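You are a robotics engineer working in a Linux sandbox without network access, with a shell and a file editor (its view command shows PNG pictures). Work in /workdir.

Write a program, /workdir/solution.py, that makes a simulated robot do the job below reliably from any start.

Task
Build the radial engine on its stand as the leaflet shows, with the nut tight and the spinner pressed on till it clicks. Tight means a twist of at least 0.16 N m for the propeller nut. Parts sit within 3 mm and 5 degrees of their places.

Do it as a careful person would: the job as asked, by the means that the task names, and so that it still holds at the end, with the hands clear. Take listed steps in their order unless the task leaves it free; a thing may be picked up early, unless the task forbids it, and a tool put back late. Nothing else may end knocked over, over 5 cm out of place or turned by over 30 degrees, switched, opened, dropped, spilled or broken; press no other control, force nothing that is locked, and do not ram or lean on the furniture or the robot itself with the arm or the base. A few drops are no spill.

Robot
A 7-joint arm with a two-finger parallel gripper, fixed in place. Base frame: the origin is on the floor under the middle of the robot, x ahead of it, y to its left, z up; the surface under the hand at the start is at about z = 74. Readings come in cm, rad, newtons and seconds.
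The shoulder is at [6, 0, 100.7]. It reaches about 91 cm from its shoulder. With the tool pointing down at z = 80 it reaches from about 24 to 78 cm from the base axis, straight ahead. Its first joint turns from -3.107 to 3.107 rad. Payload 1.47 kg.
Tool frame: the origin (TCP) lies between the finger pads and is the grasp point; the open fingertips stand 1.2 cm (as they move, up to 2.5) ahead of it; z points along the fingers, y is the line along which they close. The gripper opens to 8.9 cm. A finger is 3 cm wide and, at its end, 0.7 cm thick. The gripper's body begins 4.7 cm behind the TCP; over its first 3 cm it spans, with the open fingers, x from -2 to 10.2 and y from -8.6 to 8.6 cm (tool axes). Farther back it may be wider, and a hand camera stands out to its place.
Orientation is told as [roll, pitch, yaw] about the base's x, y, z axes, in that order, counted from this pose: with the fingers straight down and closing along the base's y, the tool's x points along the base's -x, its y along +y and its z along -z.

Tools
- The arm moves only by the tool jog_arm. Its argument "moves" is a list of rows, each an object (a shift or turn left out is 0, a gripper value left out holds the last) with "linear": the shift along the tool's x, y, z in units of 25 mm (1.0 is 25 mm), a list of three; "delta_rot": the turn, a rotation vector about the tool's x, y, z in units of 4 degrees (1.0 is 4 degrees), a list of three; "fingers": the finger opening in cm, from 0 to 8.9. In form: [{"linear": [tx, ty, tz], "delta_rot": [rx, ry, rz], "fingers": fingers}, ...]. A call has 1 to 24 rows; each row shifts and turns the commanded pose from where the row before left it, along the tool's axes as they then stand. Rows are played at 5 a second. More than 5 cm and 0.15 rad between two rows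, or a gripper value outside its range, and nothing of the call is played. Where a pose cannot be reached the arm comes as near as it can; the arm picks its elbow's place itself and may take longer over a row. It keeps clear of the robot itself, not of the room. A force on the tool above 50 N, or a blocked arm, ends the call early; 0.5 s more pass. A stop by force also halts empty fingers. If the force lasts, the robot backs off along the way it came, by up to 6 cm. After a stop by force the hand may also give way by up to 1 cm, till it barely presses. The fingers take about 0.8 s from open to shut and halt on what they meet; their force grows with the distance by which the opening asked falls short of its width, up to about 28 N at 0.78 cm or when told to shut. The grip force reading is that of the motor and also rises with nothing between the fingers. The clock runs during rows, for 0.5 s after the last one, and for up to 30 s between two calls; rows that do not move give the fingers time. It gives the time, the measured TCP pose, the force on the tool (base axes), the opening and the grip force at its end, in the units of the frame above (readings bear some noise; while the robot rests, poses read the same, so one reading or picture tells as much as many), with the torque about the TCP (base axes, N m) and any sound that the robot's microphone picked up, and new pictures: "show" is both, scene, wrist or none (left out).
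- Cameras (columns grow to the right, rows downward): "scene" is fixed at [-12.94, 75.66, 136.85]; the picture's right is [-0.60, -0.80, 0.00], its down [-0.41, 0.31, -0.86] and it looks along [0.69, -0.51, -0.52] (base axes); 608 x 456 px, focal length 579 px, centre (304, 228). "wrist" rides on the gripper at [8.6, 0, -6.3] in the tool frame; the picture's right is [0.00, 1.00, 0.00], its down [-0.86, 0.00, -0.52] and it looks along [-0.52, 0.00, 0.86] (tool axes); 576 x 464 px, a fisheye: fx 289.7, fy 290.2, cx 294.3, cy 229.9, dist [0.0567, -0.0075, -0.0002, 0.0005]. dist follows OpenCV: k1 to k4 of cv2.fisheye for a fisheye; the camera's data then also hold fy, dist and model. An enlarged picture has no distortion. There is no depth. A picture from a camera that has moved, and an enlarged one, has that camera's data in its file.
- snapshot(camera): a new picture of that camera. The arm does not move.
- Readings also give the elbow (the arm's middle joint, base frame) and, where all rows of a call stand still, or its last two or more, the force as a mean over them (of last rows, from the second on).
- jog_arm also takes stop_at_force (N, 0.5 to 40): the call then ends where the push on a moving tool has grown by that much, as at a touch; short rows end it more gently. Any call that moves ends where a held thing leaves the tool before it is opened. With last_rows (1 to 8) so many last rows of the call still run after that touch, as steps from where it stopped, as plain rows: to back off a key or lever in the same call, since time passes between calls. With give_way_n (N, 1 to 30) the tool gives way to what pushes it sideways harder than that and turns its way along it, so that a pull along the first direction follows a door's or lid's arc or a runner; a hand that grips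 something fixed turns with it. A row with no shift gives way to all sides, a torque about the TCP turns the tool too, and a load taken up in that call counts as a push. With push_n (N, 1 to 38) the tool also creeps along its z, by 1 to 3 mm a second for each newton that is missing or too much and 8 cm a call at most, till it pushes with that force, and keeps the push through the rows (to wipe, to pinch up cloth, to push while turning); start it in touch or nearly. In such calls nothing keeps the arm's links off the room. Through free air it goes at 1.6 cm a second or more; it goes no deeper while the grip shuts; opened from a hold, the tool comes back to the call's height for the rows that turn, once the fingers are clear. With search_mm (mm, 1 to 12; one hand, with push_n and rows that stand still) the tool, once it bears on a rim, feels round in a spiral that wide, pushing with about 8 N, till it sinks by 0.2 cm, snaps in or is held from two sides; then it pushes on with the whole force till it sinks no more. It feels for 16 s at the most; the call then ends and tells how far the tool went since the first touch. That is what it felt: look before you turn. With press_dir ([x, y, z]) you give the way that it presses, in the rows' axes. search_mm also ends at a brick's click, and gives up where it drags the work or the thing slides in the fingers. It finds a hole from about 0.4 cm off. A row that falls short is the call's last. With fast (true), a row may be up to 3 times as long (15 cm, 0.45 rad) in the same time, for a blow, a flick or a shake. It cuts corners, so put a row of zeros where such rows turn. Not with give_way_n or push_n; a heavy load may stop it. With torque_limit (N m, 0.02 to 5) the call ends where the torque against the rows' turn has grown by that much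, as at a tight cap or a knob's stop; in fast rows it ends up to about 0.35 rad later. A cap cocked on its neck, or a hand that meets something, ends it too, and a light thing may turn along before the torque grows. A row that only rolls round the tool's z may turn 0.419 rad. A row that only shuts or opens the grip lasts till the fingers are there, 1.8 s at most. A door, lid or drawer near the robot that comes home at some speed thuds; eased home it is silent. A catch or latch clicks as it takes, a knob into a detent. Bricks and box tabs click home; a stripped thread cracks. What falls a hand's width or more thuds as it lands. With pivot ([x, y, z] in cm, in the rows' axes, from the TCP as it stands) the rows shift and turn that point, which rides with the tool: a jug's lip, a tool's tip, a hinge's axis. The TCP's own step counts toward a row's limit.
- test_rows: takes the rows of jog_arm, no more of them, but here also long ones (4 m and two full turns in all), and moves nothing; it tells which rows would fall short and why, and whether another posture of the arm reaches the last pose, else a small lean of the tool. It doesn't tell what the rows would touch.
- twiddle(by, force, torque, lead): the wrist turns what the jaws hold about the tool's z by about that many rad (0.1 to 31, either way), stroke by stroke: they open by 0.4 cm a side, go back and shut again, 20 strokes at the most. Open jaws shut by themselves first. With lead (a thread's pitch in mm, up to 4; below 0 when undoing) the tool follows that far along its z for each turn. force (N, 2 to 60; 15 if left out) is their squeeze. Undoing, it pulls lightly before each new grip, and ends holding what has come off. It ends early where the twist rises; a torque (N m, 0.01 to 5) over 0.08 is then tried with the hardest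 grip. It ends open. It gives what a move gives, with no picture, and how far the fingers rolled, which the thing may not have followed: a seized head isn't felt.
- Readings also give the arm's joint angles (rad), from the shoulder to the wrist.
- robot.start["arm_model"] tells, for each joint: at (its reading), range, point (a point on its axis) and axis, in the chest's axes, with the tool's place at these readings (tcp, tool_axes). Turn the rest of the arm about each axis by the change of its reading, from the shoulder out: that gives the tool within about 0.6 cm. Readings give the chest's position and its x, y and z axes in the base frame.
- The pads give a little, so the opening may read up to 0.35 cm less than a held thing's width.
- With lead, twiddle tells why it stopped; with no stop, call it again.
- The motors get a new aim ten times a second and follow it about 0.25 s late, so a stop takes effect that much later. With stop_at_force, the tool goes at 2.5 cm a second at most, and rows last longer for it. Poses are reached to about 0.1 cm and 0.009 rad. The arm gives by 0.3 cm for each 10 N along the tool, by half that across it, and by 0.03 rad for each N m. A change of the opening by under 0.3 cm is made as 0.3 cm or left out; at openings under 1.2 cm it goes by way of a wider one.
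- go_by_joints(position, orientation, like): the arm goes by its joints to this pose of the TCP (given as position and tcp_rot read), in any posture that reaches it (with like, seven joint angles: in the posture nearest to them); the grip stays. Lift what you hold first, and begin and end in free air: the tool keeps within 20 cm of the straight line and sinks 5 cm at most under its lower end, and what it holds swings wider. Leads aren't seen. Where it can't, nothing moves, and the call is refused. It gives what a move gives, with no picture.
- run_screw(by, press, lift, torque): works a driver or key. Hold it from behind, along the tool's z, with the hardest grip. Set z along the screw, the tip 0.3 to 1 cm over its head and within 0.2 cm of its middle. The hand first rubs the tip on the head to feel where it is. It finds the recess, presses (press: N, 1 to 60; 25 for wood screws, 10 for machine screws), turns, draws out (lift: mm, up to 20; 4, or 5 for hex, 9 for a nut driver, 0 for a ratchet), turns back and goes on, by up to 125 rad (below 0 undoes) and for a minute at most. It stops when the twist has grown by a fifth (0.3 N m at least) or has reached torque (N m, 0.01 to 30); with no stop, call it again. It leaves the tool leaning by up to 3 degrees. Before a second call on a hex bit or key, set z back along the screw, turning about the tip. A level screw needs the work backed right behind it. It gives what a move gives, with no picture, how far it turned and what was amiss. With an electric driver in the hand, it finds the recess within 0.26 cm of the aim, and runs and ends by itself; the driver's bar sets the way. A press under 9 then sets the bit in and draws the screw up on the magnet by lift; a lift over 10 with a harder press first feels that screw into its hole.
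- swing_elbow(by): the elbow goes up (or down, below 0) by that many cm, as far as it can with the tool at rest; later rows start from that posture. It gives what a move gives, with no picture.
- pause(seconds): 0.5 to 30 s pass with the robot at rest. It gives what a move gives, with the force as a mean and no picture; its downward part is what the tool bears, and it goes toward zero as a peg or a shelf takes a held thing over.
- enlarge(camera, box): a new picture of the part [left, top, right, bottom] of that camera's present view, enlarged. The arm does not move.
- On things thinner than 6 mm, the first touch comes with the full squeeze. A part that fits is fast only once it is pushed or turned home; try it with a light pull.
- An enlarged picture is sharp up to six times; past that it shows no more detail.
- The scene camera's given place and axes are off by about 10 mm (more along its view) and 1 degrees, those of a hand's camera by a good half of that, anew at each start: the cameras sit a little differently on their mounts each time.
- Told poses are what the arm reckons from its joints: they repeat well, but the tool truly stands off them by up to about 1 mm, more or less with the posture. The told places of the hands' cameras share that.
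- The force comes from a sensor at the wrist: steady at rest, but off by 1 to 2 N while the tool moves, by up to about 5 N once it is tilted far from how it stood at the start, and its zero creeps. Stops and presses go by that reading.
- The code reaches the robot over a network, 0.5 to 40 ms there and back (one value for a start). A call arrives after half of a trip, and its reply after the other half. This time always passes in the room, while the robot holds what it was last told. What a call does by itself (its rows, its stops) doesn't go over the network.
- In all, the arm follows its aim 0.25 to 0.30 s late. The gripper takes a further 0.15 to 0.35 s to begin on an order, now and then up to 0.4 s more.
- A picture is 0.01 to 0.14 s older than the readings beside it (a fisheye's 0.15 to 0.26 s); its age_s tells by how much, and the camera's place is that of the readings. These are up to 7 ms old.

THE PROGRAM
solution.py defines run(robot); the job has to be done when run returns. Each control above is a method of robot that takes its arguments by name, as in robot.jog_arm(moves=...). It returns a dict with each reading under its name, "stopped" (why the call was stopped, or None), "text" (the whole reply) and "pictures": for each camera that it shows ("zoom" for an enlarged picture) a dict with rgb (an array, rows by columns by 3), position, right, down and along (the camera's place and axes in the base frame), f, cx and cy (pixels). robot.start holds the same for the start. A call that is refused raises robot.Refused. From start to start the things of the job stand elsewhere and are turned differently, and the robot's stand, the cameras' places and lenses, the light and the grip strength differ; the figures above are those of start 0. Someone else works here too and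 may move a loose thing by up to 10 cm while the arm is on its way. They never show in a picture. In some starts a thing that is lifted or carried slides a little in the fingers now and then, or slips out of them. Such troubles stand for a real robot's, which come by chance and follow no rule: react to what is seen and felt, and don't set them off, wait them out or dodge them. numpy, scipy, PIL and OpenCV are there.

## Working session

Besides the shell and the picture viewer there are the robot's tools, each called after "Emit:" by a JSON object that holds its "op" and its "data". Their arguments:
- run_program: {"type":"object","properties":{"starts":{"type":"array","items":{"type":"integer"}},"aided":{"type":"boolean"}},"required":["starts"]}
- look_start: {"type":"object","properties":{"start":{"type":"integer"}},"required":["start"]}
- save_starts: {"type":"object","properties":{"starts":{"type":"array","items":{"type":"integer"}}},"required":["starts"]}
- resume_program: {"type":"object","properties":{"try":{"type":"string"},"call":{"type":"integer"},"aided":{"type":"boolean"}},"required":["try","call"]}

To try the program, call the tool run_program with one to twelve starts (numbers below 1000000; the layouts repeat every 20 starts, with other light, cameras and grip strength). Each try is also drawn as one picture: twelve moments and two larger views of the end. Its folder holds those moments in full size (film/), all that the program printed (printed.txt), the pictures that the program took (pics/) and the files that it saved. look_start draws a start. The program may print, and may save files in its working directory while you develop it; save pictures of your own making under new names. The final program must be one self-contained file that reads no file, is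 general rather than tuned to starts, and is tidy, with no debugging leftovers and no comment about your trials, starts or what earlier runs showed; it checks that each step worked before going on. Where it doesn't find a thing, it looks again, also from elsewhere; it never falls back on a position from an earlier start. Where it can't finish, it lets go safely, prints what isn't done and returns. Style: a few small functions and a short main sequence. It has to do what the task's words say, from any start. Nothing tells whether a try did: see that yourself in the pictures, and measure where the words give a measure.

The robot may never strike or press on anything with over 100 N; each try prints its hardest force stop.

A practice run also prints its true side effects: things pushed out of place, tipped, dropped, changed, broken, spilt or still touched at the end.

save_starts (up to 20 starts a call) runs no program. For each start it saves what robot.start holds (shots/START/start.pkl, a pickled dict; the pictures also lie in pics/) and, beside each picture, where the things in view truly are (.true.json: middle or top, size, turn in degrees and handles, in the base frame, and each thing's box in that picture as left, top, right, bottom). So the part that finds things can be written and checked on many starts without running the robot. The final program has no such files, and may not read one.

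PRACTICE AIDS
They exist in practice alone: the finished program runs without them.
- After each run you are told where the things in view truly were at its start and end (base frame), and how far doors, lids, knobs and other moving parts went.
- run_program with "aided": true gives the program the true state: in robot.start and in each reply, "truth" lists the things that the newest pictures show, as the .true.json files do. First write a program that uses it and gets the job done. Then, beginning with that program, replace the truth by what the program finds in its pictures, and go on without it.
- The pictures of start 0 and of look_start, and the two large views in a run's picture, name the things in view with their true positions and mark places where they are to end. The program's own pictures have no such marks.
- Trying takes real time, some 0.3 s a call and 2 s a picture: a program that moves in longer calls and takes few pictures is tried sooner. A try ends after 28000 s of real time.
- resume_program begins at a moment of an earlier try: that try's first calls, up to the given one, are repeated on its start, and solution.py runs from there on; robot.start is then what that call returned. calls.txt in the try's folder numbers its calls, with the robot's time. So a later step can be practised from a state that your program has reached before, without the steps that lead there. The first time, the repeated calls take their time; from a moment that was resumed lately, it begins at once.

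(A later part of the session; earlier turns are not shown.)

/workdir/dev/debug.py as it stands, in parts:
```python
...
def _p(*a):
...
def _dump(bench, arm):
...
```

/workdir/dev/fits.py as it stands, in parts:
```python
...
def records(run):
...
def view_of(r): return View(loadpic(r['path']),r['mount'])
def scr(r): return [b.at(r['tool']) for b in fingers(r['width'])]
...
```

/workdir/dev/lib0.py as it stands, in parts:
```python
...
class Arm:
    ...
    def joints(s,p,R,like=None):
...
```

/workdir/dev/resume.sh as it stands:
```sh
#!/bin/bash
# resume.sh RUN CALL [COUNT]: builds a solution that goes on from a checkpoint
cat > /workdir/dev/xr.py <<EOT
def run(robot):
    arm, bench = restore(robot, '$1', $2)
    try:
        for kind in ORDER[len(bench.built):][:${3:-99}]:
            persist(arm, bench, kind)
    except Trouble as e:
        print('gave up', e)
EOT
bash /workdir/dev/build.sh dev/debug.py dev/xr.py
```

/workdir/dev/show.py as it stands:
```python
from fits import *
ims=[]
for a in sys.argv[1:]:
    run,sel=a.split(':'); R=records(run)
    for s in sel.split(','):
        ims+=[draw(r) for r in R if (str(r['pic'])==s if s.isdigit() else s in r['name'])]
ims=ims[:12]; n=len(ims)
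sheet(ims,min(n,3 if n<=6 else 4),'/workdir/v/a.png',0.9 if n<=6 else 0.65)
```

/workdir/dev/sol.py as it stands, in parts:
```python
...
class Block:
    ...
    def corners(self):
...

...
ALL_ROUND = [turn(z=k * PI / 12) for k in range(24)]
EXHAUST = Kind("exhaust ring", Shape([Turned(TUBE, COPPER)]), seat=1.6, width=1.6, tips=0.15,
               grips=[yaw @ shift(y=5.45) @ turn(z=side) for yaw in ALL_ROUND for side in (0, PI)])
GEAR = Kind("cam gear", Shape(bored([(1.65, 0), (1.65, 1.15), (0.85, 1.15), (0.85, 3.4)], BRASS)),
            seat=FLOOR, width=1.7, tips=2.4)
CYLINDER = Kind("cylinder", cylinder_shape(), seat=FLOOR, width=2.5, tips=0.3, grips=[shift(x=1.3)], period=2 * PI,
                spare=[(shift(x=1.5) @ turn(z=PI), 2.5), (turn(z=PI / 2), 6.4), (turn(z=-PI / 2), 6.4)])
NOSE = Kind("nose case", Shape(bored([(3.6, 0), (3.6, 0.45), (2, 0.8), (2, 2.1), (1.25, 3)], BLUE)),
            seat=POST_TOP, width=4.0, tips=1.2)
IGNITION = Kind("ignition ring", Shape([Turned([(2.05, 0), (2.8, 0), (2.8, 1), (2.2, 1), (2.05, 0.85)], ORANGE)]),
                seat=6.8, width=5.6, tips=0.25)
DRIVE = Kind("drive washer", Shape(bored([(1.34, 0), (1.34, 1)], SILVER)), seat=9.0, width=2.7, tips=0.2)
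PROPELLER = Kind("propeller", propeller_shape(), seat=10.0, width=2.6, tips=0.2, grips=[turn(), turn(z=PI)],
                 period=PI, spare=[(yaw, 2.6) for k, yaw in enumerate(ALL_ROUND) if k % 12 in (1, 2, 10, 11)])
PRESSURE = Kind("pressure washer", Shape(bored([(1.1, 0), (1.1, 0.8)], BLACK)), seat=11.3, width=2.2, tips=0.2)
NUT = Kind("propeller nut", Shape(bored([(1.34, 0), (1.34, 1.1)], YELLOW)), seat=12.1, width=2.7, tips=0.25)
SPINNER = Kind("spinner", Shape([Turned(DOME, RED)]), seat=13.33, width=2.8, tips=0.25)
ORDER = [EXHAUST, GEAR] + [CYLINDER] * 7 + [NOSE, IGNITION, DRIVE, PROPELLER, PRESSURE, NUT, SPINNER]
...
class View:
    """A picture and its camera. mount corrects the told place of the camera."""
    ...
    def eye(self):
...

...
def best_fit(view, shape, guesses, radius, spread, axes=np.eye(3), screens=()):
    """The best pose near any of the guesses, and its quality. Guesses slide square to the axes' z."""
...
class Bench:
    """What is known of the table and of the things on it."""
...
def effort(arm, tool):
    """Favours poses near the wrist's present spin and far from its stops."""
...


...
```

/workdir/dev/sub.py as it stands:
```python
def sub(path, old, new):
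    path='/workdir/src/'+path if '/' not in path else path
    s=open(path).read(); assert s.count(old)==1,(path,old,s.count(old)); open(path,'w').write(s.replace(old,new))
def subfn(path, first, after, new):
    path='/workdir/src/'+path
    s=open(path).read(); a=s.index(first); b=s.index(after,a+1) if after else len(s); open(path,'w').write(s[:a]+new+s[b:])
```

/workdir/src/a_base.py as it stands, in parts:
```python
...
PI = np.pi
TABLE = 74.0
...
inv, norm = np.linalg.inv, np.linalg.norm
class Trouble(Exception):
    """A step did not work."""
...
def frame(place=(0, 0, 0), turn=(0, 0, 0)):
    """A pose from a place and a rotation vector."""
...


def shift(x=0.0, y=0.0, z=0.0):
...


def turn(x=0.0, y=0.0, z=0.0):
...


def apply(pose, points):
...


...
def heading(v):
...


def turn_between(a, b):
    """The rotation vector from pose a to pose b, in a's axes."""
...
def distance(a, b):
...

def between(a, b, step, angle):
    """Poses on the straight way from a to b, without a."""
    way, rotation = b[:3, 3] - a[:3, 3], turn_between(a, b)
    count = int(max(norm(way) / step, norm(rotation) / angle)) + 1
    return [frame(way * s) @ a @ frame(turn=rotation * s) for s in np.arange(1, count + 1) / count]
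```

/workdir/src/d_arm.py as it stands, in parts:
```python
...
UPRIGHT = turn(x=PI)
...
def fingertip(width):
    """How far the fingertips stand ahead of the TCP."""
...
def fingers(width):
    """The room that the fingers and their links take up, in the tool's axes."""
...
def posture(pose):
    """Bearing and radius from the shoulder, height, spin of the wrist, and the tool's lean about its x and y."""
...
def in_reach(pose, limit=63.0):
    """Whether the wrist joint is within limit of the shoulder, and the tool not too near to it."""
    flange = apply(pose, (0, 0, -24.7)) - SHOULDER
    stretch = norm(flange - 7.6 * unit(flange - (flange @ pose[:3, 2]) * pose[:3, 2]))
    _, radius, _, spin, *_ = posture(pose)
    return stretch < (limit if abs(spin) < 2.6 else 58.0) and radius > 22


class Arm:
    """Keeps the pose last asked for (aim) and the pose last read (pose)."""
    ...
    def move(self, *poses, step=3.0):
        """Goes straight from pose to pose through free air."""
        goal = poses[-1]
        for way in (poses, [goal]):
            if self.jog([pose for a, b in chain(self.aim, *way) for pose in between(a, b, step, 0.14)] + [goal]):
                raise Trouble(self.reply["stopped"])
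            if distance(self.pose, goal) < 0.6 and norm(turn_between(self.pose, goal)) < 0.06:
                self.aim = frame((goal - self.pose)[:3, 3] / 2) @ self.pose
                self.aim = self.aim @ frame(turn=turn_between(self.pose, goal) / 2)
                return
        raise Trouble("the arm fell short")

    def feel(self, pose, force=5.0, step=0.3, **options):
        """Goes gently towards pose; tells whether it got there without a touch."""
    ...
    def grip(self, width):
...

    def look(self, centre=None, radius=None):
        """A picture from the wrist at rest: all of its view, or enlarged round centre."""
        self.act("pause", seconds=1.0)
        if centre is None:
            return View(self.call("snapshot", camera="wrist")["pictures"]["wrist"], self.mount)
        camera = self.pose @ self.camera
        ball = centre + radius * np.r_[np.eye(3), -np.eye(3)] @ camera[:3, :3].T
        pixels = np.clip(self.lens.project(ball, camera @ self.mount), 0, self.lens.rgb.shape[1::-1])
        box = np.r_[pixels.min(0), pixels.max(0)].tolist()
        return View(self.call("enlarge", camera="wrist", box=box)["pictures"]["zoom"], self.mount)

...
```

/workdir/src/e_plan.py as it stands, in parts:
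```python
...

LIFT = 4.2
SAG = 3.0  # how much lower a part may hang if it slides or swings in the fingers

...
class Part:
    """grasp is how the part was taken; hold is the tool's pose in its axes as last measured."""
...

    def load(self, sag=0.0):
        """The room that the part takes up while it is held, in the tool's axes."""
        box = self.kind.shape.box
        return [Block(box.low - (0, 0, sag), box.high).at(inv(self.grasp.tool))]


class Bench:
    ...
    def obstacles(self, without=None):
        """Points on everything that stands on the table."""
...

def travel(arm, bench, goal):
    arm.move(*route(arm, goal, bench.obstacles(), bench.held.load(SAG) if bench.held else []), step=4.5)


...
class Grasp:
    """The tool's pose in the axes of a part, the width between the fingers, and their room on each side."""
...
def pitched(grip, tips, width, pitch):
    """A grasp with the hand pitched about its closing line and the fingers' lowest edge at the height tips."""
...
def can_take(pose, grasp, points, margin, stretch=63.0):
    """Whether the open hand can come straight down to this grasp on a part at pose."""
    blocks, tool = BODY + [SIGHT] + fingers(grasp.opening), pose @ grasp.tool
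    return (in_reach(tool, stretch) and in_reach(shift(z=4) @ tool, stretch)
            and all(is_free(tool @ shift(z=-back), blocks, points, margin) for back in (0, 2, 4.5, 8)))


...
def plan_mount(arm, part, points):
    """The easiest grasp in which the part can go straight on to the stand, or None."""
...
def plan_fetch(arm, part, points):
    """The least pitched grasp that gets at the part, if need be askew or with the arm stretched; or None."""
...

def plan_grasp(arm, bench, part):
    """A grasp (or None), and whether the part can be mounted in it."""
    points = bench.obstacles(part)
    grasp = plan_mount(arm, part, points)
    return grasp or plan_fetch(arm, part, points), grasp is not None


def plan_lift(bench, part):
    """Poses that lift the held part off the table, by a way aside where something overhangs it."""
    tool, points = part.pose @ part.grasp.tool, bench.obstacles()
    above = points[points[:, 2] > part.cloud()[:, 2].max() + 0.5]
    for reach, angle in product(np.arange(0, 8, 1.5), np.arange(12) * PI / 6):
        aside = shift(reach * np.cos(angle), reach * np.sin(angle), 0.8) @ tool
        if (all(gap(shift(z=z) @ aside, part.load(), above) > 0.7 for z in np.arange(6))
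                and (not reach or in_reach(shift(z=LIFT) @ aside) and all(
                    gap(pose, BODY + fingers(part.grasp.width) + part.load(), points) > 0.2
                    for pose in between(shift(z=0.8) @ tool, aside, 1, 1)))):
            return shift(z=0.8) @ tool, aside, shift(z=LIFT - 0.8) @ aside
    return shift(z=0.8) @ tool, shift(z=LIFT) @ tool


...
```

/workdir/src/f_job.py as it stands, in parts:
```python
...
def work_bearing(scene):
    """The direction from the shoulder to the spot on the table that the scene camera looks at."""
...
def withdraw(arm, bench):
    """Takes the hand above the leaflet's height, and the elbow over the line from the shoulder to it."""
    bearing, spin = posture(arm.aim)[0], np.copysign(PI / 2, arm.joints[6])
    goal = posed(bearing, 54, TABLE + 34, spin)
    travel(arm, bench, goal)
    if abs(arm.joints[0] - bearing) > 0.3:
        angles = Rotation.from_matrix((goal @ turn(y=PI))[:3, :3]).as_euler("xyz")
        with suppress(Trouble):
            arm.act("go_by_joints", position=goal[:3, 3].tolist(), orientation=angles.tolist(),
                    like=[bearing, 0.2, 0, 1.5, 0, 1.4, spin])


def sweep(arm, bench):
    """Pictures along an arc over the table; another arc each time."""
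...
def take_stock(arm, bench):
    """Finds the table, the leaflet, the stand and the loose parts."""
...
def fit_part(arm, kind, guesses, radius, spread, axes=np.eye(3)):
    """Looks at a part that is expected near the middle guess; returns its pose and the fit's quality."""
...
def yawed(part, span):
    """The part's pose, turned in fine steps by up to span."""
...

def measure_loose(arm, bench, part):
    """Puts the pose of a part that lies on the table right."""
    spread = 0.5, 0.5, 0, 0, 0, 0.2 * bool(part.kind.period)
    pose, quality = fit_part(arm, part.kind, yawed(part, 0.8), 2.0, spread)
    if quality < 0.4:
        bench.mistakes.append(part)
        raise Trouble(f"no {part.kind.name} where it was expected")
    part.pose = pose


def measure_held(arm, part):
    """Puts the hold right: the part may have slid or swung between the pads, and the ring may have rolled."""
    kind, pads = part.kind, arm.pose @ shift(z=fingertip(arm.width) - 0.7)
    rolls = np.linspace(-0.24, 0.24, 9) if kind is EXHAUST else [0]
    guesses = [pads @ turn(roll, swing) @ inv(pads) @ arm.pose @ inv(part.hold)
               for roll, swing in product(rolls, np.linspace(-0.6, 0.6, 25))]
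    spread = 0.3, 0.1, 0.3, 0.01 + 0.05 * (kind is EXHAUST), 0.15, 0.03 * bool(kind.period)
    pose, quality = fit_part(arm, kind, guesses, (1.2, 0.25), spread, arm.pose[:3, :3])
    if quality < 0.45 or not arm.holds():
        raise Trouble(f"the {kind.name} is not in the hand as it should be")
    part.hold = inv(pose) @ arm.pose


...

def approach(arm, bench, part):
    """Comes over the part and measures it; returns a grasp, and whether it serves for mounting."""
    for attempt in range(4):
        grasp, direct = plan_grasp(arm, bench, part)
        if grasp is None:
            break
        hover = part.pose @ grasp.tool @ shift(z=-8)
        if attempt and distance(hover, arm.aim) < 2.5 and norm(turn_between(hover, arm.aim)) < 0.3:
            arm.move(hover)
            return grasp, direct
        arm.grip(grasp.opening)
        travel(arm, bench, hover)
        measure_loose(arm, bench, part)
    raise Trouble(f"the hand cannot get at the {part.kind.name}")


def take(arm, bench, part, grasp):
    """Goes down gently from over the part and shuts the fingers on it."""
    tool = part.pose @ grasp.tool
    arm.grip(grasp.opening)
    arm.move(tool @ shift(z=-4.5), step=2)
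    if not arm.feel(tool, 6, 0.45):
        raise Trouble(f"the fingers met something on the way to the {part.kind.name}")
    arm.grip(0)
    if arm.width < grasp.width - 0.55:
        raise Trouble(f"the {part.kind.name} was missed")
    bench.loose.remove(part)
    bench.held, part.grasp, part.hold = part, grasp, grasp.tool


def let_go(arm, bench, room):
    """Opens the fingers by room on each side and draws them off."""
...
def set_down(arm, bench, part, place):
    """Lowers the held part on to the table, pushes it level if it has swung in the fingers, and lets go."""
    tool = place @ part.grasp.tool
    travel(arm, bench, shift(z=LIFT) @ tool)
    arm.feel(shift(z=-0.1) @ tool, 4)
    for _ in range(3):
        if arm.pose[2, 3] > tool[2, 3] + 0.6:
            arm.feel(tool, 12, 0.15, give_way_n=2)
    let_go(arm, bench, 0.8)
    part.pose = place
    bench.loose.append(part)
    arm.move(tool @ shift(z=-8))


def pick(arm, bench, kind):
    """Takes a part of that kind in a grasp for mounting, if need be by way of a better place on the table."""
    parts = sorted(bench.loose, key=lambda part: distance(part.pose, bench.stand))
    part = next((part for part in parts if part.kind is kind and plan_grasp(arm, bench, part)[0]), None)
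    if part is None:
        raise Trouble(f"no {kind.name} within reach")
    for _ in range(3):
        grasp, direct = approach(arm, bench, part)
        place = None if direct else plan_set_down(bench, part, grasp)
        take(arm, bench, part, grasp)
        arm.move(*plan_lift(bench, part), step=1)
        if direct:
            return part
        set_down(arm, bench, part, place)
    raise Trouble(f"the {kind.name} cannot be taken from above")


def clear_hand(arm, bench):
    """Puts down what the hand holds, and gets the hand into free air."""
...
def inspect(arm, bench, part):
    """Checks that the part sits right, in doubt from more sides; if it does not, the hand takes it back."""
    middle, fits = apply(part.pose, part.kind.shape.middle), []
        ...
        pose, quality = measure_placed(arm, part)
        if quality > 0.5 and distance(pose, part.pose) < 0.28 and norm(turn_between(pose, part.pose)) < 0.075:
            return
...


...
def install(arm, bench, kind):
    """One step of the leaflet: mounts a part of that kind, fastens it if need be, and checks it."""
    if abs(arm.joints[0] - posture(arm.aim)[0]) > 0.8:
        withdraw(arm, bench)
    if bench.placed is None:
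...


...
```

```bash
cd /workdir && cp -r src src_051 && cd dev && cat > p30.py <<'EOF'
from sub import *
sub('a_base.py', '''def between(a, b, step, angle):''', '''def is_near(a, b, length, angle):
    return distance(a, b) < length and norm(turn_between(a, b)) < angle


def between(a, b, step, angle):''')
sub('d_arm.py', "if distance(self.pose, goal) < 0.6 and norm(turn_between(self.pose, goal)) < 0.06:", "if is_near(self.pose, goal, 0.6, 0.06):")
sub('d_arm.py', '''    def look(self, centre''', '''    def twisted(self, limit):
        """Whether the elbow has swung aside by more than limit, or the wrist has flipped."""
        return abs(self.joints[0] - posture(self.aim)[0]) > limit or self.joints[5] < 0

    def look(self, centre''')
sub('f_job.py', "if quality > 0.5 and distance(pose, part.pose) < 0.28 and norm(turn_between(pose, part.pose)) < 0.075:", "if quality > 0.5 and is_near(pose, part.pose, 0.28, 0.075):")
sub('f_job.py', "    if abs(arm.joints[0] - posture(arm.aim)[0]) > 0.8:\n", "    if arm.twisted(0.8):\n")
sub('f_job.py', '''    travel(arm, bench, goal)
    if abs(arm.joints[0] - bearing) > 0.3:
''', '''    with suppress(Trouble):
        travel(arm, bench, goal)
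    if arm.pose[2, 3] < TABLE + 24:
        raise Trouble("the hand does not get clear")
    if arm.twisted(0.3):
''')
sub('e_plan.py', '''    def load(self, sag=0.0):''', '''    def toppled(self):
        return self.pose[2, 2] < 0.7

    def load(self, sag=0.0):''')
sub('e_plan.py', '''    return (in_reach(tool, stretch) and in_reach(shift(z=4) @ tool, stretch)
''', '''    return (in_reach(tool, stretch) and in_reach(shift(z=4) @ tool, stretch) and in_reach(tool @ HOVER, 65)
''')
sub('e_plan.py', '''LIFT = 4.2
''', '''LIFT, HOVER = 4.2, shift(z=-8)
''')
subfn('e_plan.py', 'def plan_grasp(', 'def plan_lift(', '''def plan_righting(part, points):
    """A grasp from above on a toppled part, with the camera on the side of its top; or None."""
    width, place = 2 * part.kind.shape.box.high[0], apply(part.pose, (0, 0, 1.25))
    tool = shift(*place[:2], TABLE + 0.3 + fingertip(width)) @ turn(z=heading(part.pose[:, 2])) @ UPRIGHT
    grasp = Grasp(inv(part.pose) @ tool, width)
    return grasp if can_take(part.pose, grasp, points, 0.4, 64.4) else None


def as_if_upright(part, grasp):
    """Treats the toppled part as one that is taken with the hand pitched far; put down so, it tips upright."""
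    steep = pitched(turn(z=heading(grasp.tool[:, 1]) + PI / 2), 0.25, grasp.width, 1.0)
    part.pose = part.pose @ grasp.tool @ inv(steep.tool)
    return steep


def plan_grasp(arm, bench, part):
    """A grasp (or None), and whether the part can be mounted in it."""
    points = bench.obstacles(part)
    if part.toppled():
        return plan_righting(part, points), False
    grasp = plan_mount(arm, part, points)
    return grasp or plan_fetch(arm, part, points), grasp is not None


''')
subfn('f_job.py', 'def measure_loose(', 'def measure_held(', '''def on_its_side(part):
    """The poses in which the part may lie if it has toppled."""
    shape = part.kind.shape
    middle = shift(*apply(part.pose, shape.middle)[:2], TABLE + shape.box.high[1])
    return [middle @ turn(z=yaw) @ turn(x=side) @ frame(-shape.middle)
            for side in (PI / 2, -PI / 2) for yaw in np.arange(48) * PI / 24]


def measure_loose(arm, bench, part):
    """Puts the pose of a part that lies on the table right."""
    spread = 0.5, 0.5, 0, 0, 0, 0.2 * bool(part.kind.period)
    pose, quality = fit_part(arm, part.kind, yawed(part, 0.8), 2.0, spread)
    if quality < 0.4:
        pose, quality = fit_part(arm, part.kind, on_its_side(part), 2.0, (0.5, 0.5, 0.1, 0.1, 0.1, 0.2))
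    if quality < 0.4:
        bench.mistakes.append(part)
        raise Trouble(f"no {part.kind.name} where it was expected")
    part.pose = pose


''')
subfn('f_job.py', 'def approach(', 'def take(', '''def approach(arm, bench, part):
    """Comes over the part and measures it; returns a grasp, and whether it serves for mounting."""
    for attempt in range(5):
        grasp, direct = plan_grasp(arm, bench, part)
        if grasp is None:
            break
        hover = part.pose @ grasp.tool @ HOVER
        if attempt and is_near(hover, arm.aim, 2.5, 0.3):
            arm.move(hover)
            return grasp, direct
        arm.grip(grasp.opening)
        travel(arm, bench, hover)
        measure_loose(arm, bench, part)
        if attempt and is_near(hover, part.pose @ grasp.tool @ HOVER, 0.2, 0.03):
            return grasp, direct
    raise Trouble(f"the hand cannot get at the {part.kind.name}")


''')
sub('f_job.py', "    arm.move(tool @ shift(z=-8))\n", "    arm.move(tool @ HOVER)\n")
sub('f_job.py', '''        place = None if direct else''', '''        grasp = as_if_upright(part, grasp) if part.toppled() else grasp
        place = None if direct else''')
EOF
python p30.py && bash build.sh && cat off.py | head -40
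cat > t30.py <<'EOF'
from fits import *
import time
# toppled fits on the loose pictures
runs=sys.argv[1:]
for run in runs:
    for r in records(run):
        if r['name']=='stand' or tuple(r['spread'])[:5]!=(0.5,0.5,0,0,0): continue
        kind=[k for k in ORDER if k.name==r['name']][0]
        if kind in (EXHAUST,PROPELLER,NOSE,IGNITION): continue
        v=view_of(r); g=r['guesses'][len(r['guesses'])//2]; t=time.time()
        pose,q=best_fit(v,kind.shape,on_its_side(Part(kind,g)),2.0,(0.5,0.5,0.1,0.1,0.1,0.2),screens=scr(r))
        print(run,r['pic'],r['name'],f"up {r['q']:.2f} side {q:.2f} top {pose[:3,2]} mid {apply(pose,kind.shape.middle)} {time.time()-t:.1f}s",flush=True)
EOF
python t30.py 051_start83 051_start88 | cut -c1-150
```

```text
import json,glob,os,sys,pickle
import numpy as np, cv2
from PIL import Image
sys.path.insert(0,'/workdir/dev')
def loadpic(path):
    d=json.load(open(path[:-4]+'.json'))
    for k in ('position','right','down','along','dist'):
        if k in d: d[k]=np.array(d[k],float)
    d['rgb']=np.array(Image.open(path).convert('RGB')); d['path']=path
    return d
def sheet(ims,cols,out,scale=1.0):
    ims=[cv2.resize(i,None,fx=scale,fy=scale,interpolation=cv2.INTER_AREA if scale<1 else cv2.INTER_CUBIC) for i in ims]
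    h=max(i.shape[0] for i in ims); w=max(i.shape[1] for i in ims); rows=(len(ims)+cols-1)//cols
    M=np.zeros((h*rows,w*cols,3),np.uint8)
    for k,i in enumerate(ims): M[(k//cols)*h:(k//cols)*h+i.shape[0],(k%cols)*w:(k%cols)*w+i.shape[1]]=i
    Image.fromarray(M).save(out)
def dots(im,uv,col=(0,255,0),r=0.6):
    for u in uv:
        if np.all(np.abs(u)<5000): cv2.circle(im,(int(round(u[0]*16)),int(round(u[1]*16))),int(r*16),col,-1,cv2.LINE_AA,4)
    return im
051_start83 65 cam gear up 0.87 side 0.27 top [0.99 0.01 0.11] mid [12.49 42.47 75.31] 0.6s
051_start83 90 cylinder up 0.82 side 0.60 top [0.84 0.54 0.02] mid [16.32 36.99 75.15] 0.5s
051_start83 115 cylinder up 0.82 side 0.62 top [-0.98  0.17 -0.  ] mid [27.19 62.13 75.21] 0.5s
051_start83 140 cylinder up 0.84 side 0.64 top [-0.96  0.28 -0.  ] mid [ 9.05 51.45 75.22] 0.5s
051_start83 166 cylinder up 0.85 side 0.63 top [-0.56  0.83 -0.01] mid [ 6.42 58.99 75.5 ] 0.5s
051_start83 191 cylinder up 0.85 side 0.65 top [ 0.48 -0.88  0.01] mid [ 9.24 68.08 75.17] 0.5s
051_start83 217 cylinder up 0.80 side 0.60 top [-1.    0.07 -0.02] mid [-1.71 64.26 75.36] 0.5s
051_start83 274 cylinder up 0.84 side 0.60 top [-0.47  0.88  0.01] mid [14.7  46.2  75.27] 0.5s
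051_start83 301 cylinder up 0.79 side 0.59 top [ 0.46  0.89 -0.05] mid [ 0.51 77.59 75.18] 0.5s
051_start83 316 cylinder up 0.85 side 0.59 top [-0.45 -0.89  0.01] mid [ 0.6  62.01 75.21] 0.4s
051_start83 396 drive washer up 0.83 side 0.35 top [ 0.8  -0.59 -0.05] mid [41.16 20.56 75.27] 0.3s
051_start83 467 pressure washer up 0.89 side 0.44 top [0.19 0.98 0.02] mid [63.88 25.83 74.98] 0.3s
051_start83 495 propeller nut up 0.80 side 0.42 top [-0.08 -0.99 -0.07] mid [42.02 14.94 75.24] 0.4s
051_start83 544 propeller nut up 0.30 side 0.91 top [1.   0.02 0.  ] mid [41.14 14.44 75.33] 0.4s
051_start83 588 propeller nut up 0.31 side 0.82 top [ 1.    0.02 -0.  ] mid [41.14 14.38 75.36] 0.4s
051_start83 631 propeller nut up 0.31 side 0.91 top [1.   0.02 0.  ] mid [41.14 14.44 75.32] 0.3s
051_start83 675 propeller nut up 0.29 side 0.83 top [ 1.    0.02 -0.  ] mid [41.12 14.37 75.33] 0.4s
051_start83 718 propeller nut up 0.31 side 0.91 top [1.   0.02 0.  ] mid [41.17 14.45 75.32] 0.4s
051_start83 764 propeller nut up 0.28 side 0.82 top [ 1.    0.02 -0.  ] mid [41.15 14.39 75.34] 0.4s
051_start83 807 propeller nut up 0.31 side 0.91 top [1.   0.02 0.  ] mid [41.16 14.44 75.31] 0.3s
051_start88 67 cam gear up 0.87 side 0.33 top [-0.82  0.57  0.05] mid [ 61.44 -28.3   75.63] 0.5s
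051_start88 93 cylinder up 0.83 side 0.66 top [ 0.13 -0.99  0.01] mid [56.84 -6.1  75.13] 0.5s
051_start88 118 cylinder up 0.84 side 0.67 top [-0.97 -0.24  0.  ] mid [44.87 -8.69 75.2 ] 0.5s
051_start88 143 cylinder up 0.85 side 0.60 top [ 0.93 -0.38  0.  ] mid [64.89 -0.69 75.22] 0.4s
051_start88 169 cylinder up 0.83 side 0.57 top [0.7  0.71 0.04] mid [ 76.68 -17.54  75.28] 0.5s
051_start88 184 cylinder up 0.83 side 0.64 top [0.7  0.71 0.01] mid [ 66.92 -14.83  75.18] 0.4s
051_start88 209 cylinder up 0.84 side 0.56 top [ 0.81 -0.59 -0.02] mid [60.77  7.78 75.23] 0.4s
051_start88 234 cylinder up 0.82 side 0.52 top [ 0.4  -0.91 -0.05] mid [72.87 13.32 75.17] 0.4s
051_start88 250 cylinder up 0.82 side 0.66 top [ 0.39 -0.92  0.  ] mid [68.2   8.07 75.13] 0.4s
051_start88 278 cylinder up 0.83 side 0.48 top [ 0.27 -0.96 -0.04] mid [88.72 11.91 75.29] 0.4s
051_start88 294 cylinder up 0.82 side 0.63 top [-0.16  0.99  0.01] mid [69.05  8.35 75.31] 0.4s
051_start88 427 drive washer up 0.76 side 0.33 top [-0.95 -0.32  0.  ] mid [ 42.65 -16.48  75.3 ] 0.3s
051_start88 495 pressure washer up 0.89 side 0.42 top [ 0.97 -0.25  0.01] mid [ 14.33 -40.58  75.06] 0.3s
051_start88 546 pressure washer up 0.03 side 0.04 top [-0.02 -1.    0.01] mid [  9.18 -59.37  75.1 ] 0.3s
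051_start88 591 pressure washer up 0.13 side 0.20 top [ 0.99 -0.03 -0.1 ] mid [ 54.46 -29.51  75.09] 0.3s
051_start88 634 pressure washer up 0.24 side 0.38 top [-0.23 -0.96 -0.16] mid [ 60.3  -52.14  75.17] 0.3s
```

```bash
cd /workdir/dev && cat > p31.py <<'EOF'
from sub import *
subfn('f_job.py', 'def measure_loose(', 'def measure_held(', '''def measure_loose(arm, bench, part):
    """Puts the pose of a part that lies on the table right."""
    spread = 0.5, 0.5, 0, 0, 0, 0.2 * bool(part.kind.period)
    pose, quality = fit_part(arm, part.kind, yawed(part, 0.8), 2.0, spread)
    if quality < 0.72:
        other = fit_part(arm, part.kind, on_its_side(part), 2.0, (0.5, 0.5, 0.1, 0.1, 0.1, 0.2))
        pose, quality = other if other[1] > max(quality + 0.08, 0.55) else (pose, quality)
    if quality < 0.4:
        bench.mistakes.append(part)
        raise Trouble(f"no {part.kind.name} where it was expected")
    part.pose = pose


''')
EOF
python p31.py && cat > t31.py <<'EOF'
from fits import *
import collections
Q=collections.defaultdict(list)
for d in sorted(glob.glob('/workdir/runs/04[13]_*')+glob.glob('/workdir/runs/051_*')):
    run=os.path.basename(d)
    try: R=records(run)
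    except Exception as e: print(run,e); continue
    for r in R:
        if r['name']=='stand' or tuple(r['spread'])[:5]!=(0.5,0.5,0,0,0): continue
        kind=[k for k in ORDER if k.name==r['name']][0]
        Q[kind.name].append(r['q'])
        if r['q']<0.72 and run[:3]!='041':
            v=view_of(r); g=r['guesses'][len(r['guesses'])//2]
            pose,q=best_fit(v,kind.shape,on_its_side(Part(kind,g)),2.0,(0.5,0.5,0.1,0.1,0.1,0.2),screens=scr(r))
            if q>r['q']-0.05: print(run,r['pic'],r['name'],f"up {r['q']:.2f} side {q:.2f}",flush=True)
for k,q in Q.items(): print(k,len(q),np.percentile(q,[2,10,50,90]))
EOF
bash build.sh; python t31.py | cut -c1-150
```

```text
043_start55 278 cylinder up 0.41 side 0.61
043_start55 294 cylinder up 0.44 side 0.59
043_start56 65 cam gear up 0.22 side 0.28
043_start56 350 cylinder up 0.23 side 0.36
051_start83 544 propeller nut up 0.30 side 0.91
051_start83 588 propeller nut up 0.31 side 0.82
051_start83 631 propeller nut up 0.31 side 0.91
051_start83 675 propeller nut up 0.29 side 0.83
051_start83 718 propeller nut up 0.31 side 0.91
051_start83 764 propeller nut up 0.28 side 0.82
051_start83 807 propeller nut up 0.31 side 0.91
051_start88 546 pressure washer up 0.03 side 0.04
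051_start88 591 pressure washer up 0.13 side 0.20
051_start88 634 pressure washer up 0.24 side 0.38
exhaust ring 42 [0.57 0.58 0.62 0.66]
cam gear 44 [0.24 0.82 0.85 0.88]
cylinder 350 [0.72 0.75 0.81 0.84]
nose case 40 [0.61 0.77 0.81 0.84]
ignition ring 44 [0.69 0.72 0.77 0.8 ]
drive washer 36 [0.65 0.69 0.77 0.82]
propeller 64 [0.74 0.76 0.81 0.84]
pressure washer 41 [0.11 0.84 0.87 0.89]
propeller nut 57 [0.09 0.26 0.77 0.81]
spinner 37 [0.78 0.82 0.86 0.89]
```

```bash
cd /workdir/dev && python show.py 043_start55:278,294,310,262 2>&1 | tail -3; grep -n -E "^\[(27[0-9]|28[0-9]|29[0-9]|30[0-9]) " ../runs/043_start55/log.txt | cut -c1-200 | head -30
```

```text
142:[274 t460]   fit cylinder q=0.83 d=[ 0.09 -0.07 -0.15] r(deg)=[-0.01 -0.2   0.04] err [ 0.   -0.16 -0.06] yaw 0.4 truetilt 2
143:[274 t460] install (1.4s) =====cylinder
144:[274 t460] CHECKPOINT cylinder
145:[278 t468]   fit cylinder q=0.41 d=[0.15 0.48 0.  ] r(deg)=[ 0.   -0.   -0.46] err [ 0.04 -0.82  0.  ] yaw -175.6 truetilt 0
146:[283 t476] take (0.0s) cylinder post [ 0.86 79.77 77.1  -0.8  -0.    0.86] w 2.4 q [ 0.39  1.32  0.72  1.    0.18  0.52 -1.35] F [0.2, 0.2, 0.4]
147:[283 t476] plan_lift (0.0s) aside 0.0 3
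148:[289 t489] set_down (0.0s) post [ 0.78 55.82 82.39 -0.89 -0.01  0.85] w 4.0 q [-0.48  0.84  1.15  2.24  0.31  0.18 -1.59] F [0.1, 0.1, 0.2]
149:[294 t498]   fit cylinder q=0.44 d=[ 0.06  0.53 -0.  ] r(deg)=[-0.  -0.  -1.4] err [ 0.08 -0.49 -0.  ] yaw -178.6 truetilt 0
150:[299 t505] take (0.0s) cylinder post [ 0.88 61.11 76.75  2.38  0.   -0.  ] w 2.4 q [ 1.65  1.12 -1.1   1.54  1.06  1.17  1.82] F [0.1, 0.1, 0.3]
151:[299 t505] plan_lift (0.0s) aside 0.0 3
152:[303 t513]   fit cylinder q=0.55 d=[-0.42 -0.2   0.32] r(deg)=[ 0.46 11.13  1.01] err [ 0.08 -0.22 -0.35] yaw 179.8 truetilt 0
153:[303 t513] enter TROUBLE the cylinder has slid in the fingers post [ 0.4  42.95 85.09  3.09  0.    0.  ] w 2.4 q [ 1.85  0.95 -1.62  2.27  1.04  1.22  2.35] F [0.0, 0.1, 0.2]
```

View /workdir/v/a.png

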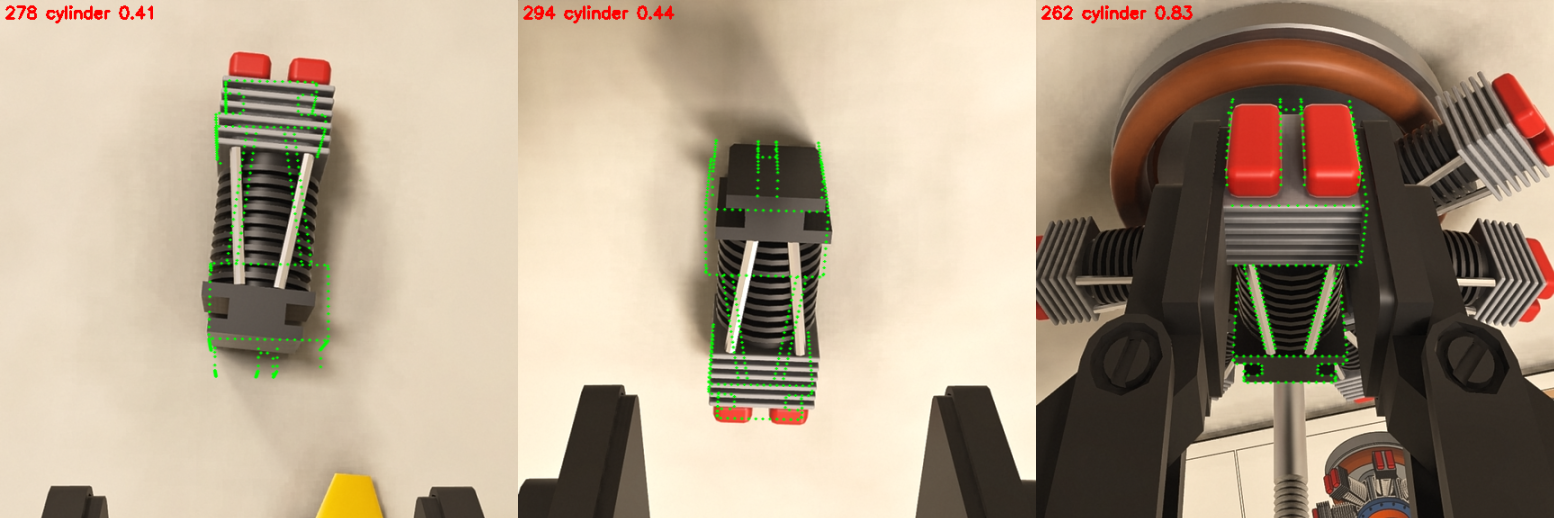

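```bash
cd /workdir/dev && cat > p32.py <<'EOF'
from sub import *
subfn('f_job.py', 'def on_its_side(', 'def measure_held(', '''def any_way(part):
    """The part at its place, turned any way, upright or toppled on to a side."""
    shape = part.kind.shape
    x, y, _ = apply(part.pose, shape.middle)
    rests = (0, shape.middle[2]), (PI / 2, shape.box.high[1]), (-PI / 2, shape.box.high[1])
    return [shift(x, y, TABLE + z) @ turn(z=yaw) @ turn(x=roll) @ frame(-shape.middle)
            for roll, z in rests for yaw in np.arange(48) * PI / 24]


def measure_loose(arm, bench, part):
    """Puts the pose of a part that lies on the table right."""
    spread = 0.5, 0.5, 0, 0, 0, 0.2 * bool(part.kind.period)
    pose, quality = fit_part(arm, part.kind, yawed(part, 0.8), 2.0, spread)
    if quality < 0.72 and part.kind not in (EXHAUST, NOSE, PROPELLER):
        other = fit_part(arm, part.kind, any_way(part), 2.0, (0.5, 0.5, 0.1, 0.1, 0.1, 0.2))
        pose, quality = other if other[1] > max(quality + 0.08, 0.55) else (pose, quality)
    if quality < 0.4:
        bench.mistakes.append(part)
        raise Trouble(f"no {part.kind.name} where it was expected")
    part.pose = pose


''')
EOF
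python p32.py && sed -i 's/on_its_side/any_way/' t30.py t31.py && bash build.sh && python t31.py | head -14 | cut -c1-150; bash resume.sh 051_start83 539
```

```text
043_start55 40 exhaust ring up 0.57 side 0.72
043_start55 278 cylinder up 0.41 side 0.81
043_start55 294 cylinder up 0.44 side 0.57
043_start56 39 exhaust ring up 0.61 side 0.72
043_start56 65 cam gear up 0.22 side 0.26
043_start56 350 cylinder up 0.23 side 0.37
043_start56 470 drive washer up 0.70 side 0.71
043_start57 39 exhaust ring up 0.68 side 0.72
043_start57 363 ignition ring up 0.70 side 0.75
043_start58 39 exhaust ring up 0.58 side 0.76
043_start59 39 exhaust ring up 0.62 side 0.72
043_start60 39 exhaust ring up 0.59 side 0.59
043_start60 445 drive washer up 0.68 side 0.68
043_start61 39 exhaust ring up 0.61 side 0.74Traceback (most recent call last):
  File "/workdir/dev/t31.py", line 15, in <module>
    if q>r['q']-0.05: print(run,r['pic'],r['name'],f"up {r['q']:.2f} side {q:.2f}",flush=True)
                      ~~~~~^^^^^^^^^^^^^^^^^^^^^^^^^^^^^^^^^^^^^^^^^^^^^^^^^^^^^^^^^^^^^^^^^^^
BrokenPipeError: [Errno 32] Broken pipe
Exception ignored on flushing sys.stdout:
BrokenPipeError: [Errno 32] Broken pipe
```

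Emit:
{"op": "resume_program", "data": {"try": "runs/051_start83", "call": 539, "aided": true}}

```text
start 83: the program ran to its end; ended at 1250 s after 95 calls; force stops 0; side effects: none; picture: runs/053_start83/film.png
truly, at the start (base frame, cm): exhaust ring middle [42.3, 36.3, 74.7], turned -42.0 degrees; cam gear middle [11.3, 42.5, 75.7], turned 98.0 degrees; nose case middle [27.8, 30.4, 75.5], turned -41.0 degrees; ignition ring middle [57.7, 10.7, 74.5], turned -30.0 degrees; drive washer middle [40.6, 21.2, 74.5], turned -176.0 degrees; two-blade propeller middle [14.4, 79.4, 74.6], turned 139.0 degrees; pressure washer middle [63.6, 25.3, 74.4], turned -126.0 degrees; engine cylinder middle [27.5, 63.3, 75.2], turned 79.0 degrees; engine cylinder middle [16.5, 36.9, 75.2], turned 122.0 degrees; engine cylinder middle [9.1, 68.0, 75.2], turned 28.0 degrees; engine cylinder middle [9.5, 52.6, 75.2], turned 73.0 degrees; engine cylinder middle [6.1, 58.8, 75.2], turned -145.0 degrees; engine cylinder middle [-1.6, 64.8, 75.2], turned 85.0 degrees; engine cylinder middle [1.6, 77.1, 75.2], turned -28.0 degrees; propeller nut middle [42.1, 14.8, 74.5], turned 96.0 degrees; spinner middle [49.0, 45.6, 75.4], turned 87.0 degrees
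truly, at the end (base frame, cm): exhaust ring middle [26.2, 47.4, 76.3], turned -17.0 degrees; nose case middle [26.2, 47.4, 81.5], turned -31.0 degrees; ignition ring middle [26.2, 47.4, 81.3], turned 30.0 degrees; drive washer middle [26.2, 47.4, 83.5], turned -147.0 degrees; two-blade propeller middle [26.2, 47.4, 84.6], turned 135.0 degrees; pressure washer middle [26.2, 47.4, 85.7], turned -82.0 degrees; engine cylinder middle [30.3, 51.5, 78.7], turned 45.0 degrees; engine cylinder middle [25.5, 53.1, 78.7], turned 96.0 degrees; engine cylinder middle [29.2, 42.5, 78.7], turned -58.0 degrees; engine cylinder middle [31.9, 46.7, 78.7], turned -6.0 degrees; engine cylinder middle [21.3, 50.5, 78.7], turned 148.0 degrees; engine cylinder middle [20.7, 45.5, 78.7], turned -161.0 degrees; engine cylinder middle [24.3, 41.9, 78.7], turned -109.0 degrees; propeller nut middle [26.2, 47.4, 86.7], turned 160.0 degrees; spinner middle [26.2, 47.4, 88.8], turned 103.0 degrees; crankcase stand middle [26.2, 47.4, 81.1], turned -45.0 degrees
```

```bash
cd /workdir && d=$(ls -d runs/053*); cut -c1-230 $d/log.txt | head -60
```

```text
[539 t958] CHECKPOINT propeller nut
[544 t968]   fit propeller nut q=0.31 d=[-0.45  0.49  0.  ] r(deg)=[-0.  0. -0.] err [-0.69  0.32 -0.85] yaw 0.0 truetilt 90
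[546 t969]   fit propeller nut q=0.91 d=[ 0.18  0.1  -0.01] r(deg)=[  0.67   0.4  -88.8 ] err [-0.05 -0.07 -0.07] yaw 0.0 truetilt 90
[550 t975]   fit propeller nut q=0.86 d=[-0.02 -0.02 -0.  ] r(deg)=[-0.  0.  0.] err [-0.08 -0.09 -0.07] yaw 0.0 truetilt 90
[554 t982] take (0.0s) propeller nut post [ 0.38 38.63 76.87  0.36 -0.   -0.  ] w 2.75 q [ 0.62  0.14 -0.23  2.56  0.07  0.45  0.31] F [0.0, -0.6, -0.4]
[554 t982] plan_lift (0.0s) aside 0.0 3
[560 t994] set_down (0.0s) post [ 0.53 30.65 81.15  0.48  0.    1.  ] w 4.36 q [ 0.66 -0.28  0.26  3.08 -2.08  0.75  2.84] F [0.8, -0.2, -1.0]
[564 t1000]   fit propeller nut q=0.81 d=[-0.94  0.1  -0.  ] r(deg)=[ 0. -0.  0.] err [-0.03 -0.09  0.05] yaw 0.0 truetilt 0
[569 t1008] take (0.0s) propeller nut post [ 0.44 37.18 76.79  0.39 -0.   -0.  ] w 2.75 q [ 0.9   0.11 -0.45  2.61  0.11  0.44  0.31] F [0.2, -0.4, 0.1]
[569 t1008] plan_lift (0.0s) aside 0.0 3
[573 t1017]   fit propeller nut q=0.89 d=[-0.01  0.03  0.05] r(deg)=[0.07 0.5  0.  ] err [-0.06 -0.1   0.01] yaw 0.0 truetilt 0
[576 t1021]     feel False left [-0.    0.05  0.66] F [0.3, -0.8, -0.7] M [0.11, 0.07, 0.0]
[577 t1023] sink (0.0s) True goal 1.30 h 1.36
[577 t1023] enter (0.7s) post [ 1.17 51.51 90.24  0.38 -0.   -0.01] w 2.75 q [ 1.3   0.23 -0.14  1.95  0.04  0.98  0.35] F [0.2, -0.8, -0.6]
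[578 t1024]     feel False left [-0.01 -0.06  0.82] F [0.1, -0.6, -0.2] M [0.04, 0.02, 0.0]
[586 t1035]   TEXT twiddle fingers rolled: 13.998 | strokes: 6
[588 t1090]   TEXT twiddle fingers rolled: 13.998 | strokes: 6
[590 t1145]   STOP twiddle the twist at the wrist rose to the torque asked for [26.13, 47.37, 89.01] F [0.4, -1.1, -0.1]
[590 t1145]   TEXT twiddle fingers rolled: 9.303 | strokes: 6 | stopped: the twist at the wrist rose to the torque asked for
[592 t1197] tighten (0.1s) 
[594 t1198]   fit propeller nut q=0.78 d=[-0.05 -0.    0.07] r(deg)=[0.97 0.33 0.  ] err [-0.11 -0.08  0.01] yaw 0.0 truetilt 0
[594 t1198] install (2.1s) =====propeller nut
[594 t1198] CHECKPOINT spinner
[598 t1205]   fit spinner q=0.87 d=[ 0.09 -0.08 -0.  ] r(deg)=[ 0. -0.  0.] err [-0.05 -0.05  0.05] yaw 0.0 truetilt 0
[603 t1212] take (0.0s) spinner post [ 0.81 62.55 76.7  -0.76 -0.    0.  ] w 2.68 q [ 0.52  0.81  0.38  1.52 -0.36  0.88 -0.56] F [0.2, -0.8, -0.1]
[603 t1212] plan_lift (0.0s) aside 0.0 3
[607 t1220]   fit spinner q=0.92 d=[ 0.02 -0.07 -0.02] r(deg)=[0.3  0.01 0.01] err [-0.05 -0.04  0.01] yaw 0.0 truetilt 1
[610 t1224] sink (0.0s) True goal 0.30 h 0.23
[610 t1224] enter (0.4s) post [ 1.17 51.41 90.28 -0.67 -0.01 -0.  ] w 2.68 q [ 0.58  0.26  0.63  1.97 -0.19  0.97 -0.53] F [-0.4, -0.8, -0.3]
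[611 t1225]     feel False left [0.01 0.01 0.14] F [0.0, -0.9, 0.7] M [0.13, 0.08, 0.0]
[629 t1244]   TEXT jog_arm heard: snap
[632 t1248] click_on (0.1s) 
[632 t1248]   PRESS 11 [ 0.31 -0.13 19.21][ 0. -1.  0.] .. [ 0.35 -0.07 18.8 ][ 1. -1. 12.] [ 0.31 -0.05 18.78][ 1. -1. 14.] [ 0.33 -0.12 18.72][ 2. -0. 15.]
[634 t1250]   fit spinner q=0.88 d=[-0.03 -0.03  0.06] r(deg)=[ 1.54 -0.3  -0.  ] err [-0.09 -0.1   0.03] yaw 0.0 truetilt 0
[634 t1250] install (0.9s) =====spinner
```

```bash
cd /workdir/dev && cat > p33.py <<'EOF'
from sub import *
sub('d_arm.py', "(limit if abs(spin) < 2.6 else 58.0) and radius > 22", "(limit if abs(spin) < 2.6 else 58.0) and min(radius, norm(flange)) > 22")
sub('d_arm.py', "and the tool not too near to it.", "and the hand not too near to it.")
sub('f_job.py', "max(quality + 0.08, 0.55)", "max(quality + 0.08, 0.66)")
EOF
python p33.py; cat > x30.py <<'EOF'
def topple(arm, bench, part, grips):
    kind = part.kind
    approach(arm, bench, part)
    width, points = 2 * kind.shape.box.high[0], bench.obstacles(part)
    for grip in sorted(grips, key=lambda g: effort(arm, part.pose @ g @ UPRIGHT)):
        grasp = pitched(grip, 0.25, width, 1.0)
        if not can_take(part.pose, grasp, points, 0.8): continue
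        tool = part.pose @ grasp.tool
        end = tool @ turn(y=-PI / 2)
        low = min(min(apply(end, b.corners())[:, 2].min() for b in fingers(width)), apply(end @ inv(grasp.tool), kind.shape.skin)[:, 2].min())
        end = shift(z=TABLE + 0.1 - low) @ end
        if not can_take(np.eye(4), Grasp(end, width), points, 0.4): continue
        arm.grip(grasp.opening); travel(arm, bench, tool @ HOVER); take(arm, bench, part, grasp)
        arm.move(shift(z=8) @ tool); arm.move(shift(z=8) @ end); arm.move(shift(z=1) @ end); arm.feel(end, 4)
        let_go(arm, bench, 0.8); arm.move(end @ HOVER); bench.loose.append(part)
        _p('TOPPLED', kind.name, part.pose[:3, 3]); return True
    _p('cannot topple', kind.name)
def run(robot):
    arm, bench = Arm(robot), Bench(work_bearing(View(robot.start["pictures"]["scene"])))
    take_stock(arm, bench)
    for kind in (GEAR, SPINNER, PRESSURE, DRIVE, NUT, IGNITION):
        try: topple(arm, bench, [p for p in bench.loose if p.kind is kind][0], ALL_ROUND)
        except Trouble: clear_hand(arm, bench)
    sides = [PI / 2, -PI / 2]
    for part in sorted([p for p in bench.loose if p.kind is CYLINDER], key=lambda p: distance(p.pose, bench.stand)):
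        for side in sides:
            try:
                if topple(arm, bench, part, [turn(z=side)]): sides.remove(side); break
            except Trouble: clear_hand(arm, bench)
        if not sides: break
    _p('READY')
    take_stock(arm, bench)
    _p('CHECKPOINT x'); pickle.dump(_dump(bench, arm), open('points.pkl', 'ab'))
    for part in list(bench.loose):
        if part.kind in (GEAR, SPINNER, PRESSURE, DRIVE, NUT, IGNITION, CYLINDER) and norm(part.pose[:2, 3]) < 70:
            try: approach(arm, bench, part)
            except Trouble: pass
EOF
bash build.sh dev/debug.py dev/x30.py
```

```text
(no output)
```

Emit:
{"op": "run_program", "data": {"starts": [83,88], "aided": true}}

```text
start 83: the program ran to its end; ended at 541 s after 310 calls; force stops 0; side effects: none; picture: runs/054_start83/film.png
truly, at the start (base frame, cm): exhaust ring middle [42.3, 36.3, 74.7], turned -42.0 degrees; cam gear middle [11.3, 42.5, 75.7], turned 98.0 degrees; nose case middle [27.8, 30.4, 75.5], turned -41.0 degrees; ignition ring middle [57.7, 10.7, 74.5], turned -30.0 degrees; drive washer middle [40.6, 21.2, 74.5], turned -176.0 degrees; two-blade propeller middle [14.4, 79.4, 74.6], turned 139.0 degrees; pressure washer middle [63.6, 25.3, 74.4], turned -126.0 degrees; engine cylinder middle [27.5, 63.3, 75.2], turned 79.0 degrees; engine cylinder middle [16.5, 36.9, 75.2], turned 122.0 degrees; engine cylinder middle [9.1, 68.0, 75.2], turned 28.0 degrees; engine cylinder middle [9.5, 52.6, 75.2], turned 73.0 degrees; engine cylinder middle [6.1, 58.8, 75.2], turned -145.0 degrees; engine cylinder middle [-1.6, 64.8, 75.2], turned 85.0 degrees; engine cylinder middle [1.6, 77.1, 75.2], turned -28.0 degrees; propeller nut middle [42.1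, 14.8, 74.5], turned 96.0 degrees; spinner middle [49.0, 45.6, 75.4], turned 87.0 degrees
truly, at the end (base frame, cm): exhaust ring middle [42.3, 36.3, 74.7], turned -42.0 degrees; cam gear middle [8.8, 43.1, 75.6], turned 74.0 degrees; nose case middle [27.8, 30.4, 75.5], turned -41.0 degrees; ignition ring middle [56.2, 13.5, 76.8], turned -134.0 degrees; drive washer middle [37.9, 23.9, 75.4], turned -134.0 degrees; two-blade propeller middle [14.4, 79.4, 74.6], turned 139.0 degrees; pressure washer middle [62.3, 27.7, 74.4], turned -166.0 degrees; engine cylinder middle [25.0, 63.7, 75.2], turned 77.0 degrees; engine cylinder middle [16.5, 36.9, 75.2], turned 122.0 degrees; engine cylinder middle [9.1, 68.0, 75.2], turned 28.0 degrees; engine cylinder middle [9.5, 52.6, 75.2], turned 73.0 degrees; engine cylinder middle [6.1, 58.8, 75.2], turned -145.0 degrees; engine cylinder middle [-1.6, 64.8, 75.2], turned 85.0 degrees; engine cylinder middle [1.6, 77.1, 75.2], turned -28.0 degrees; propeller nut middle [39.4, 17.3, 75.4], turned 44.0 degrees; spinner middle [46.9, 47.0, 75.2], turned 16.0 degrees

start 88: the program ran to its end; ended at 537 s after 314 calls; force stops 0; side effects: none; picture: runs/054_start88/film.png
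truly, at the start (base frame, cm): exhaust ring middle [44.0, -30.8, 74.7], turned -138.0 degrees; cam gear middle [60.7, -28.8, 75.7], turned 113.0 degrees; nose case middle [37.0, -49.6, 75.5], turned 168.0 degrees; ignition ring middle [24.5, -29.0, 74.5], turned -11.0 degrees; drive washer middle [42.6, -16.4, 74.5], turned 53.0 degrees; two-blade propeller middle [83.2, -5.3, 74.6], turned 153.0 degrees; pressure washer middle [14.2, -40.5, 74.4], turned 95.0 degrees; engine cylinder middle [76.6, -17.6, 75.2], turned -44.0 degrees; engine cylinder middle [57.0, -6.0, 75.2], turned -172.0 degrees; engine cylinder middle [44.8, -8.4, 75.2], turned -76.0 degrees; engine cylinder middle [64.4, -1.8, 75.2], turned -111.0 degrees; engine cylinder middle [72.3, 13.1, 75.2], turned -153.0 degrees; engine cylinder middle [87.9, 11.3, 75.2], turned -171.0 degrees; engine cylinder middle [60.5, 7.6, 75.2], turned 56.0 degrees; propeller nut middle [27.9, -37.7, 74.5], turned -117.0 degrees; spinner middle [24.8, -48.0, 75.4], turned -173.0 degrees
truly, at the end (base frame, cm): exhaust ring middle [44.0, -30.8, 74.7], turned -138.0 degrees; cam gear middle [58.4, -27.1, 75.7], turned 111.0 degrees; nose case middle [37.0, -49.6, 75.5], turned 168.0 degrees; ignition ring middle [21.3, -28.8, 76.8], turned -90.0 degrees; drive washer middle [40.1, -19.2, 75.4], turned 135.0 degrees; two-blade propeller middle [83.2, -5.3, 74.6], turned 153.0 degrees; pressure washer middle [10.6, -40.6, 75.1], turned 88.0 degrees; engine cylinder middle [76.6, -17.6, 75.2], turned -44.0 degrees; engine cylinder middle [57.0, -6.0, 75.2], turned -172.0 degrees; engine cylinder middle [44.8, -8.4, 75.2], turned -76.0 degrees; engine cylinder middle [64.4, -1.8, 75.2], turned -111.0 degrees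; engine cylinder middle [72.3, 13.1, 75.2], turned -153.0 degrees; engine cylinder middle [87.9, 11.3, 75.2], turned -171.0 degrees; engine cylinder middle [58.5, 8.9, 75.2], turned 51.0 degrees; propeller nut middle [24.3, -38.3, 75.4], turned -90.0 degrees; spinner middle [22.5, -49.0, 75.2], turned -31.0 degrees
```

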